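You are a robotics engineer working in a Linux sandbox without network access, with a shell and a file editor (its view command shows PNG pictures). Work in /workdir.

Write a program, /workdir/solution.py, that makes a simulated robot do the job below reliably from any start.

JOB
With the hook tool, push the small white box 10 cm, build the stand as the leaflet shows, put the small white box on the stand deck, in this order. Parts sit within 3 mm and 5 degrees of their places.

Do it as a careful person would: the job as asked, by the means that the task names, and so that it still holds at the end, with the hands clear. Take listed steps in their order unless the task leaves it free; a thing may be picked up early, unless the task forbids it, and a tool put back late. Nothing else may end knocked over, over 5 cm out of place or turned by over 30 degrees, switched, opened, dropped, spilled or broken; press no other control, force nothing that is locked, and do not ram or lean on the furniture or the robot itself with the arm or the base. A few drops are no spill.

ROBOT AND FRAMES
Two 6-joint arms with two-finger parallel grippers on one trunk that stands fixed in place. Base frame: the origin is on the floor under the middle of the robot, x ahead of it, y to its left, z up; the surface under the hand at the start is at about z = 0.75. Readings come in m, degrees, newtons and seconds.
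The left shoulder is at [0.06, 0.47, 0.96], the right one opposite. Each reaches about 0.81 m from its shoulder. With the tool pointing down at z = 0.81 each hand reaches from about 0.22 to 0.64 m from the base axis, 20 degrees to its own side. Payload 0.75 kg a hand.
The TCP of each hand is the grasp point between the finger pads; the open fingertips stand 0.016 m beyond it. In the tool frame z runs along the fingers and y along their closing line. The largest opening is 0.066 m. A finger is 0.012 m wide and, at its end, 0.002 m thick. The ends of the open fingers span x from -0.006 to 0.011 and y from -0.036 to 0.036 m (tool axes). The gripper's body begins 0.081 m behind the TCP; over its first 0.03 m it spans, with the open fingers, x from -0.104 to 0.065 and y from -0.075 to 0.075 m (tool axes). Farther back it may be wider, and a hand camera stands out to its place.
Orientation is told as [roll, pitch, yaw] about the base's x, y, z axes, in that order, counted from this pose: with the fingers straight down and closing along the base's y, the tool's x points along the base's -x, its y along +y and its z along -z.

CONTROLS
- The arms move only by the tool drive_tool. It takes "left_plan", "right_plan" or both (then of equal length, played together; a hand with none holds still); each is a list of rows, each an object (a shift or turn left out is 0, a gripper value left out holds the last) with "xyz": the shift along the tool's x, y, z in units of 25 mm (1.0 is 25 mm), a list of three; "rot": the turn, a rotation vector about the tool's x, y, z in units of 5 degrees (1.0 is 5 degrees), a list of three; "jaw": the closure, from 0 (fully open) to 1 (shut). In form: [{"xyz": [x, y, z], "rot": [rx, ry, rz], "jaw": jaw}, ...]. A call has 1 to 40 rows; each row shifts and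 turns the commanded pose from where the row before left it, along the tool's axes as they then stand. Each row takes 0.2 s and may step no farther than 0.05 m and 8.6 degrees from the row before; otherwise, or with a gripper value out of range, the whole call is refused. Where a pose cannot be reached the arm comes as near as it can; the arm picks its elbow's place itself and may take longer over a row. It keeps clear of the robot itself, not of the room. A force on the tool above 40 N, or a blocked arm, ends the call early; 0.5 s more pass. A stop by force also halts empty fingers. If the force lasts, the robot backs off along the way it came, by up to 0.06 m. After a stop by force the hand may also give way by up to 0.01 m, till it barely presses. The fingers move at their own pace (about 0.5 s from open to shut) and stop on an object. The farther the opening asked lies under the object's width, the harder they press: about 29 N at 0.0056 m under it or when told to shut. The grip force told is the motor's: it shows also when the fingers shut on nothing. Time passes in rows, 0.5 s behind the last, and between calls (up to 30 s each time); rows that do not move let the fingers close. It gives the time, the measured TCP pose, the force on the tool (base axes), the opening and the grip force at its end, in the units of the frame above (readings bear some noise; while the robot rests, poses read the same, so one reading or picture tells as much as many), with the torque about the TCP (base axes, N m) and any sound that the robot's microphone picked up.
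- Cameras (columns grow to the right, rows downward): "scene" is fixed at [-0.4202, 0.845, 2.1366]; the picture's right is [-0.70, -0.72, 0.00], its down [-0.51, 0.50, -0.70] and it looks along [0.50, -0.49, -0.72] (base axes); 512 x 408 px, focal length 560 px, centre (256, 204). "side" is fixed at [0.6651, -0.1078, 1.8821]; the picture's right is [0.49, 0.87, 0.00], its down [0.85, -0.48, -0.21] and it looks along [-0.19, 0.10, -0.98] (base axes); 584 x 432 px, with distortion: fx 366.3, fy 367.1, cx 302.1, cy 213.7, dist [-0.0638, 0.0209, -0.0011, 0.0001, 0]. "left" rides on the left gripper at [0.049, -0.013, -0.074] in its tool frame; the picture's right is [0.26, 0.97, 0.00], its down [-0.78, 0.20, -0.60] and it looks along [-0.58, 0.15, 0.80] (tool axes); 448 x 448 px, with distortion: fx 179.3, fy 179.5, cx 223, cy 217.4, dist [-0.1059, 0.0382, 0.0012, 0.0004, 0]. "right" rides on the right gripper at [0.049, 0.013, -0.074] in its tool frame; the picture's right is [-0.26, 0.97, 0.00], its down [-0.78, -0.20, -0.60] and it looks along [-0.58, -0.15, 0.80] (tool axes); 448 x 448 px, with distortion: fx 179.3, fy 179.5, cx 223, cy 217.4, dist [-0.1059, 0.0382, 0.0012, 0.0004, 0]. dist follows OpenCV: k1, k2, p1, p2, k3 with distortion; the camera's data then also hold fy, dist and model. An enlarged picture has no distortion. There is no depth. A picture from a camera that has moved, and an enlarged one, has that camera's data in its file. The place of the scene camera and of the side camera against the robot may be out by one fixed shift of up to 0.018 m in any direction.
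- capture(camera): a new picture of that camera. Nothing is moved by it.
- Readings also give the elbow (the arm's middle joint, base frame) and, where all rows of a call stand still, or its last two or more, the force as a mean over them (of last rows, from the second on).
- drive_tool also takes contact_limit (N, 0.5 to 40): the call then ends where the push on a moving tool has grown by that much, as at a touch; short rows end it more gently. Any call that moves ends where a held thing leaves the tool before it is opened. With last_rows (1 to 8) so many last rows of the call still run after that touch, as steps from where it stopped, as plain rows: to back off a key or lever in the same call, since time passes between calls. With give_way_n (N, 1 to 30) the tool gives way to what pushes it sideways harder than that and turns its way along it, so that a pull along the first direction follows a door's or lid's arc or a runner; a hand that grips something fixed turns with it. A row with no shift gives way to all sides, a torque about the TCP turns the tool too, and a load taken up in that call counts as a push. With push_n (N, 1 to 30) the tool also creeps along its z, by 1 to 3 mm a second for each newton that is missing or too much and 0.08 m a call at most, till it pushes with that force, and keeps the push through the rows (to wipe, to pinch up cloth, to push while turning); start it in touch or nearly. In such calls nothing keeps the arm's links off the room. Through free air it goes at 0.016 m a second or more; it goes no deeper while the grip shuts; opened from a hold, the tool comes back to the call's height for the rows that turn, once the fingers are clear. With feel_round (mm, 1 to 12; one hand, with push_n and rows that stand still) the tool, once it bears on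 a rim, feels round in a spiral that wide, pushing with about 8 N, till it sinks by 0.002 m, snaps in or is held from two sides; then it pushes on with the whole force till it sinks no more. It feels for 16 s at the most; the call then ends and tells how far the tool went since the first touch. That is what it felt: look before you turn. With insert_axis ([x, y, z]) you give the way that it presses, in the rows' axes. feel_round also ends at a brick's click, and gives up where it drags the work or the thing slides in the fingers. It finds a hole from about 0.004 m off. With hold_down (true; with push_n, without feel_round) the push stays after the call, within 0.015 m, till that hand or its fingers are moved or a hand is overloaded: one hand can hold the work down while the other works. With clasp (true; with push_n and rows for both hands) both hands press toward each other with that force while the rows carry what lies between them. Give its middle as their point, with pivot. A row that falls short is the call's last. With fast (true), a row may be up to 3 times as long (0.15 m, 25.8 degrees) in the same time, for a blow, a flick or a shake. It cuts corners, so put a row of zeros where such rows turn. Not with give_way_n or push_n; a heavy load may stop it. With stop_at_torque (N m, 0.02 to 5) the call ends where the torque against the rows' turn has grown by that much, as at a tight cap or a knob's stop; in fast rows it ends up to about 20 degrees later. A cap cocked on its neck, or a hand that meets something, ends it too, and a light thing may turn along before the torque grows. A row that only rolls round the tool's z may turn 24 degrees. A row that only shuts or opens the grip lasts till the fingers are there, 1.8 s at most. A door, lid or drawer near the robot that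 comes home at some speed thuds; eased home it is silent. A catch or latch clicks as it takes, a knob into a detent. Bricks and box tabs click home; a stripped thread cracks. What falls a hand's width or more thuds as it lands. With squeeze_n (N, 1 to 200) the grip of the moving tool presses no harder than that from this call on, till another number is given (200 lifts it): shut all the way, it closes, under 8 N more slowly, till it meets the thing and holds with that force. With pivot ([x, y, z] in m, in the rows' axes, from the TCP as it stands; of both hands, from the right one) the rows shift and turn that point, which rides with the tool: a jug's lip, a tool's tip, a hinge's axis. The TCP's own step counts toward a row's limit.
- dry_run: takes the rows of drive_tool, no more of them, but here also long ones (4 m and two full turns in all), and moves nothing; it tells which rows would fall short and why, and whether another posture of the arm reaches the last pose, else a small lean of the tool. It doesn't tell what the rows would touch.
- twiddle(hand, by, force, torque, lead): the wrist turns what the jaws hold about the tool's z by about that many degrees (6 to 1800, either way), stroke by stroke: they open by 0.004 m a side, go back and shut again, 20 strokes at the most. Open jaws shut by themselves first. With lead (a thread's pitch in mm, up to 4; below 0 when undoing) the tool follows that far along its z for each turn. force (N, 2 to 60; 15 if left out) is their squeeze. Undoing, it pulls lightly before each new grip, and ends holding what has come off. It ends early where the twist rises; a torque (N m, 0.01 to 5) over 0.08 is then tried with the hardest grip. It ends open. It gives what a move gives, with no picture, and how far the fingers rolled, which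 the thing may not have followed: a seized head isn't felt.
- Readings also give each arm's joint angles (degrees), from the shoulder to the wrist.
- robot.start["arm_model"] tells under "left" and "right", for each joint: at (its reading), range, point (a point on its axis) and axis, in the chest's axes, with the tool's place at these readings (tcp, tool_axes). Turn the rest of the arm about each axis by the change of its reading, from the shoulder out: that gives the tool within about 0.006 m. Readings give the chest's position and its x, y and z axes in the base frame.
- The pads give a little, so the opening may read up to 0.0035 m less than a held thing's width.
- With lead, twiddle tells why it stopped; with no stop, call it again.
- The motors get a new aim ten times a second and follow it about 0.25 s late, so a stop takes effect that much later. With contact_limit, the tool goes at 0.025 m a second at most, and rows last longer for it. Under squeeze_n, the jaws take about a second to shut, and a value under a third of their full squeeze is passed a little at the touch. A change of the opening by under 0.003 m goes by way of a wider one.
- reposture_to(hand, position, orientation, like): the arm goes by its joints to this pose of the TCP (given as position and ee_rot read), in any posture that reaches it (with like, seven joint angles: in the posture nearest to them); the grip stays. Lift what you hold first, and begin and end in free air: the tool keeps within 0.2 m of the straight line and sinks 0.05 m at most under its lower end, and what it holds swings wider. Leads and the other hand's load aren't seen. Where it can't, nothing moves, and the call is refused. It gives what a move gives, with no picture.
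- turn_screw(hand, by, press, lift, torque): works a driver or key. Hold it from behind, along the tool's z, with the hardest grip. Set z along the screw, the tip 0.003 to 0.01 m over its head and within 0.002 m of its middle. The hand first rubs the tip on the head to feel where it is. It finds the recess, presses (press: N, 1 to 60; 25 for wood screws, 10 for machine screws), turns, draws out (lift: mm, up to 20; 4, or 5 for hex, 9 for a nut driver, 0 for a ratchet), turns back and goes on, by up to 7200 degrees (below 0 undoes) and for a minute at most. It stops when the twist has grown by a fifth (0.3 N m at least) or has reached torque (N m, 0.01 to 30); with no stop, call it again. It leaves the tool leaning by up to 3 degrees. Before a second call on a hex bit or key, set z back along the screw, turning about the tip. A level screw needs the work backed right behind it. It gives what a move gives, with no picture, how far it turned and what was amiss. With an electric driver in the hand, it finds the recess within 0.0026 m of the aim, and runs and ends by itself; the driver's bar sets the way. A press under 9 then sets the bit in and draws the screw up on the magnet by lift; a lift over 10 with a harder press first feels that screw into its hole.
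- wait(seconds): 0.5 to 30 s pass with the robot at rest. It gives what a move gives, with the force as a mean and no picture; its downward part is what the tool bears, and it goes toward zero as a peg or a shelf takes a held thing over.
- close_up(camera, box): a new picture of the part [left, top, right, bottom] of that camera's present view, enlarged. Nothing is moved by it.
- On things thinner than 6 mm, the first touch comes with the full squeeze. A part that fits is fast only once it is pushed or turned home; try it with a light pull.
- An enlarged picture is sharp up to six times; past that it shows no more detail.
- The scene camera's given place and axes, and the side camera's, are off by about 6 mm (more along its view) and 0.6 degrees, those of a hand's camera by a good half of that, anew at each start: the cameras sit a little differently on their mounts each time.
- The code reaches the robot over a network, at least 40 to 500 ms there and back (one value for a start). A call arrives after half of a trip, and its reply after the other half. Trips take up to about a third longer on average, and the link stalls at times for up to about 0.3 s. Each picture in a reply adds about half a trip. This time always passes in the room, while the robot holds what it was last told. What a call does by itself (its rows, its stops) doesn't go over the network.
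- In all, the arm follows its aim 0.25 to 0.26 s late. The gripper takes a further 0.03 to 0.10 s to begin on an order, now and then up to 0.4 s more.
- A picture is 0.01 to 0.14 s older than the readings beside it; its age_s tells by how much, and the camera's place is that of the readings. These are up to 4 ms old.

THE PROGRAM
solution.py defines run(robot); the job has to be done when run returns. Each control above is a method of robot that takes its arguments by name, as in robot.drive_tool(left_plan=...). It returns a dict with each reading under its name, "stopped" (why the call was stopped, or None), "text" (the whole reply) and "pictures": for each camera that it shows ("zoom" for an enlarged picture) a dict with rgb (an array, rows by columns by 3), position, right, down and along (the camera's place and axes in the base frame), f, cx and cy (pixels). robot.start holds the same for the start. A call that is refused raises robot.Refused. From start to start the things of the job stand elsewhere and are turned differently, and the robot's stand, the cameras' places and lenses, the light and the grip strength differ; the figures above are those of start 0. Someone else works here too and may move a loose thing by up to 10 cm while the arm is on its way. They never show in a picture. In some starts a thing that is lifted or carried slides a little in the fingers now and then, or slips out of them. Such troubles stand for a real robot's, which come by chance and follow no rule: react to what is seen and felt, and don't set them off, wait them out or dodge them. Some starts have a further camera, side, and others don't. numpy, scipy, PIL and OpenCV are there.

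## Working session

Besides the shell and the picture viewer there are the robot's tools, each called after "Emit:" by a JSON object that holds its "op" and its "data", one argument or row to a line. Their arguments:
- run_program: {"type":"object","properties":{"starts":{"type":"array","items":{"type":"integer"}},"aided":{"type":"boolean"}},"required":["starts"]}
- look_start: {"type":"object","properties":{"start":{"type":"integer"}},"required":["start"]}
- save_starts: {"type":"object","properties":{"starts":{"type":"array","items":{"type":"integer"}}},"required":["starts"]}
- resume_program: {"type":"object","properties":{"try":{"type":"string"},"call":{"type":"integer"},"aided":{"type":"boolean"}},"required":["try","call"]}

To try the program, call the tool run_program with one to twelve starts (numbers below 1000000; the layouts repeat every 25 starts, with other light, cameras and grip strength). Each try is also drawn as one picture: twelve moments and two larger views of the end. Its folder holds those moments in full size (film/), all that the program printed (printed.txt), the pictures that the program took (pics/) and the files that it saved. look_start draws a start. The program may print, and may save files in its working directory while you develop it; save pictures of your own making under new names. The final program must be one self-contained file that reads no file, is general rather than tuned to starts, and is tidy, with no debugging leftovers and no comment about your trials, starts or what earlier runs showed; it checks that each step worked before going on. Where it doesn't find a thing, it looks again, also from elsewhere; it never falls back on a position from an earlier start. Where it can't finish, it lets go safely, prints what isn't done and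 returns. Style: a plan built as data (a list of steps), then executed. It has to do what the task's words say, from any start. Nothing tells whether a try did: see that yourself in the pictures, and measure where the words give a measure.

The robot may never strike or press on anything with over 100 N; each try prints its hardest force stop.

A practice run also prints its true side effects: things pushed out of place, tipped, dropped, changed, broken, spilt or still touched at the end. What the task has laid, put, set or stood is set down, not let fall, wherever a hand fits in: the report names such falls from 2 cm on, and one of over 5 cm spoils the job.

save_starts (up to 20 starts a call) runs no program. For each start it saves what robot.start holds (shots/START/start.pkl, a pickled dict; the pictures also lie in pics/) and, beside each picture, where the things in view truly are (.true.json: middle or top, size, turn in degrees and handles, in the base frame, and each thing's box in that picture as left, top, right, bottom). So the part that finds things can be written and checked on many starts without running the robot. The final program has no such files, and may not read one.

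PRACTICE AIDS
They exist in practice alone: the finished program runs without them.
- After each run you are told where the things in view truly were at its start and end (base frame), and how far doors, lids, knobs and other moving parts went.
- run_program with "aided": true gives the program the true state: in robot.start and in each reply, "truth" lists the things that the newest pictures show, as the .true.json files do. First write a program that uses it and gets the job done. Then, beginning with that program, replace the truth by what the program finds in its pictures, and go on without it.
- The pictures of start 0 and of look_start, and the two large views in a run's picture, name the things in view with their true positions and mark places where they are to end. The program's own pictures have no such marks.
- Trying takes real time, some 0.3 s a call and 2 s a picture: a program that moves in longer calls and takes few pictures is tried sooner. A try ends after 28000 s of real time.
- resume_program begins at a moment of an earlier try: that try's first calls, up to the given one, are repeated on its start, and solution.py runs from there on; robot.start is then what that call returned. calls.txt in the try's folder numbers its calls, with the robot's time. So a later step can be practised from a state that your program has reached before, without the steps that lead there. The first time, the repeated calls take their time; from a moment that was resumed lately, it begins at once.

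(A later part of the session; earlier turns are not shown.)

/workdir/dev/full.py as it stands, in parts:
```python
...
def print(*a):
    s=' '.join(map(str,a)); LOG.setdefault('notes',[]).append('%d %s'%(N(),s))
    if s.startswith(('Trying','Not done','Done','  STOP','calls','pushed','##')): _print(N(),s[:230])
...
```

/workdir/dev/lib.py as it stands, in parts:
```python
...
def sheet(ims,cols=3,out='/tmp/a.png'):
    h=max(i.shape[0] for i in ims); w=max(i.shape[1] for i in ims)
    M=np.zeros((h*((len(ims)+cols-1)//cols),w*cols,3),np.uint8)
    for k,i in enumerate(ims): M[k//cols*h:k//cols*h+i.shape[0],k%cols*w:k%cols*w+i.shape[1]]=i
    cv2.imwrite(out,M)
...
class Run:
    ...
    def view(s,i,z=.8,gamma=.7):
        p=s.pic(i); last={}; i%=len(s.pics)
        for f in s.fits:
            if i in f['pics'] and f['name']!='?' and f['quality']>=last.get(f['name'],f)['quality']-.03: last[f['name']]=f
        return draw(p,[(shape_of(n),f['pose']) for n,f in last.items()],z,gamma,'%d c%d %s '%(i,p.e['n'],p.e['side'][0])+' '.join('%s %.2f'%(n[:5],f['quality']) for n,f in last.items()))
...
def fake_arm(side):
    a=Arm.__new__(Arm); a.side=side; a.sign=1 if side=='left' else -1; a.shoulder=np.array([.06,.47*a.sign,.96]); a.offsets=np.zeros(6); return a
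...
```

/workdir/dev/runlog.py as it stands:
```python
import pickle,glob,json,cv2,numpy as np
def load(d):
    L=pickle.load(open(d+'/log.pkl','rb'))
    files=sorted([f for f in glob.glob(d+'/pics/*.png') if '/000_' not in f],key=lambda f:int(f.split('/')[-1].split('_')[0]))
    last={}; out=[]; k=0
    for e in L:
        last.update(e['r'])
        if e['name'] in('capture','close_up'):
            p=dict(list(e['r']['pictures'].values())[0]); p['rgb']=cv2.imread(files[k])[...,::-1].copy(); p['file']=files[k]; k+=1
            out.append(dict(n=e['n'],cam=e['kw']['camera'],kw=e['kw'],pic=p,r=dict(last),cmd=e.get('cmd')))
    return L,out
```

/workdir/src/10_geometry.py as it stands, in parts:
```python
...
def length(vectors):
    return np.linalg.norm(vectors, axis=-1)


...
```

View /tmp/a.png

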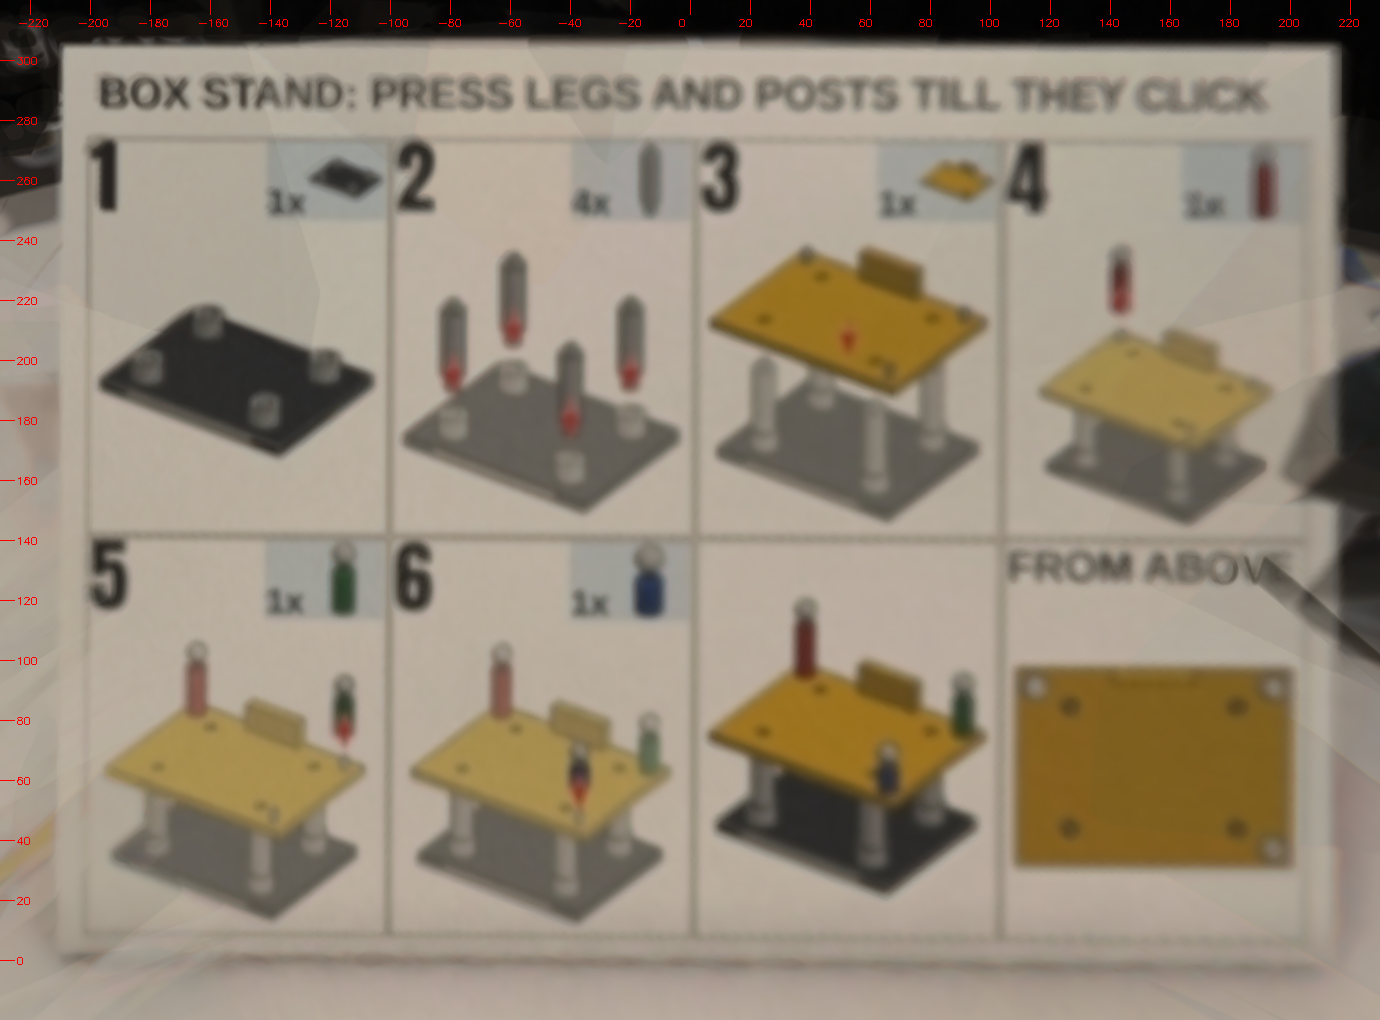

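```bash
cd /workdir && python - <<'EOF'
import sys; sys.path.insert(0,'/workdir/dev')
from lib import *
r=Run('014_start11')
for k in list(range(130,137))+[337,457]:
    c=r.calls[k-1]; h='right' if k==337 else 'left'; a=fake_arm(h); T=c['arms'][h]['tool']
    legs=[(t['centre'],t['tilt']) for t in c['r'].get('truth') or [] if t['name']=='stand leg' and 'centre' in t and length(T[:3,3]-t['centre'])<.07]
    print(k,c['name'][:5],T[:3,3]*1e3,'r%.3f'%length((T[:3,3]-a.shoulder)[:2]),c['r'].get(h+'_grip_width'),legs)
last={}
for d in ['014_start11','012_start11','014_start12','013_start2','013_start3','014_start13','014_start20']:
    r=Run(d); last={}
    for k,c in enumerate(r.calls):
        for t in c['r'].get('truth') or []:
            if 'centre' in t and t['name'] in('hook tool','small white box','stand deck','leg tray','deck tray'):
                n=t['name']
                if n in last and last[n] is not None and length(np.array(t['centre'])-last[n][1])>.015: print(d,n,last[n],k+1,t['centre'],c['r'].get('clock'),c['r'].get('left_position')); last[n]=None
                elif n not in last or last[n] is not None: last[n]=(k+1,np.array(t['centre']))
EOF
```

```text
130 drive [180.56 503.31 923.49] r0.125 0.0165 [([0.172, 0.505, 0.906], 1)]
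131 drive [569.06 169.81 804.65] r0.591 0.0165 [([0.567, 0.179, 0.788], 11)]
132 drive [569.46 169.51 804.65] r0.591 0.0165 [([0.567, 0.179, 0.788], 11)]
133 drive [609.74 332.97 782.11] r0.567 0.0165 [([0.607, 0.343, 0.771], 63)]
134 drive [570.08 179.90 771.90] r0.587 0.0165 [([0.57, 0.188, 0.762], 83)]
135 repos [331.37 -43.80 836.02] r0.581 0.0165 [([0.334, -0.042, 0.826], 84)]
136 wait [330.97 -43.68 836.21] r0.581 0.0165 [([0.334, -0.042, 0.826], 84)]
337 drive [111.33 -367.78 919.22] r0.114 0.0145 []
457 drive [130.16 411.12 955.04] r0.092 0.0614 []
014_start11 hook tool (132, array([0.72, 0.25, 0.77])) 133 [0.77, 0.263, 0.771] 437.2 [0.6048, 0.3525, 0.7804]
014_start11 stand deck (288, array([0.51, -0.38, 0.78])) 289 [0.514, -0.379, 0.803] 739.7 [0.289, 0.4586, 1.0394]
014_start11 small white box (454, array([0.41, 0.20, 0.78])) 455 [0.405, 0.204, 0.812] 1083.9 [0.3645, 0.2214, 0.8075]
012_start11 small white box (55, array([0.41, 0.20, 0.78])) 56 [0.406, 0.206, 0.799] 204.5 [0.3656, 0.221, 0.808]
014_start12 stand deck (363, array([0.43, -0.24, 0.78])) 364 [0.426, -0.238, 0.807] 885.6 [0.2983, 0.4603, 1.0402]
014_start13 hook tool (105, array([0.72, 0.26, 0.77])) 106 [0.717, 0.257, 0.791] 369.1 [0.6231, 0.3042, 0.8052]
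014_start13 small white box (118, array([0.73, 0.29, 0.78])) 119 [0.63, 0.252, 0.784] 409.2 [0.4981, 0.3597, 0.8051]
014_start20 hook tool (105, array([0.75, 0.24, 0.77])) 106 [0.751, 0.244, 0.787] 329.6 [0.6528, 0.2812, 0.7995]
014_start20 small white box (117, array([0.74, 0.34, 0.78])) 118 [0.651, 0.311, 0.784] 368.6 [0.523, 0.4093, 0.8648]
```

```bash
cd /workdir && python - <<'EOF'
import sys; sys.path.insert(0,'/workdir/dev')
from lib import *
r=Run('014_start11'); i=[k for k,p in enumerate(r.pics) if p['n'] in(137,262,296,297,387,460)]
ims=[r.view(k,.85) for k in i]
r=Run('014_start12'); print([l for l in open(r.d+'/notes.txt') if 'hold deck' in l or 'hold box' in l])
n=[int(l.split()[0]) for l in open(r.d+'/notes.txt') if 'hold deck' in l][-1]
ims+=[r.view(k,.85) for k,p in enumerate(r.pics) if p['n'] in(n,n+1)]
sheet(ims,4)
EOF
```

```text
['365 hold deck q0.72 w9.2 [0.1 0.4 -0.0 0.2 -0.1 -0.1] T[0.426, -0.238, 0.807] y-167 t3\n', '371 hold deck q0.72 w9.2 [-0.1 0.1 -0.2 0.4 -0.3 -0.1] T[0.315, -0.006, 0.86] y125 t0\n']
```

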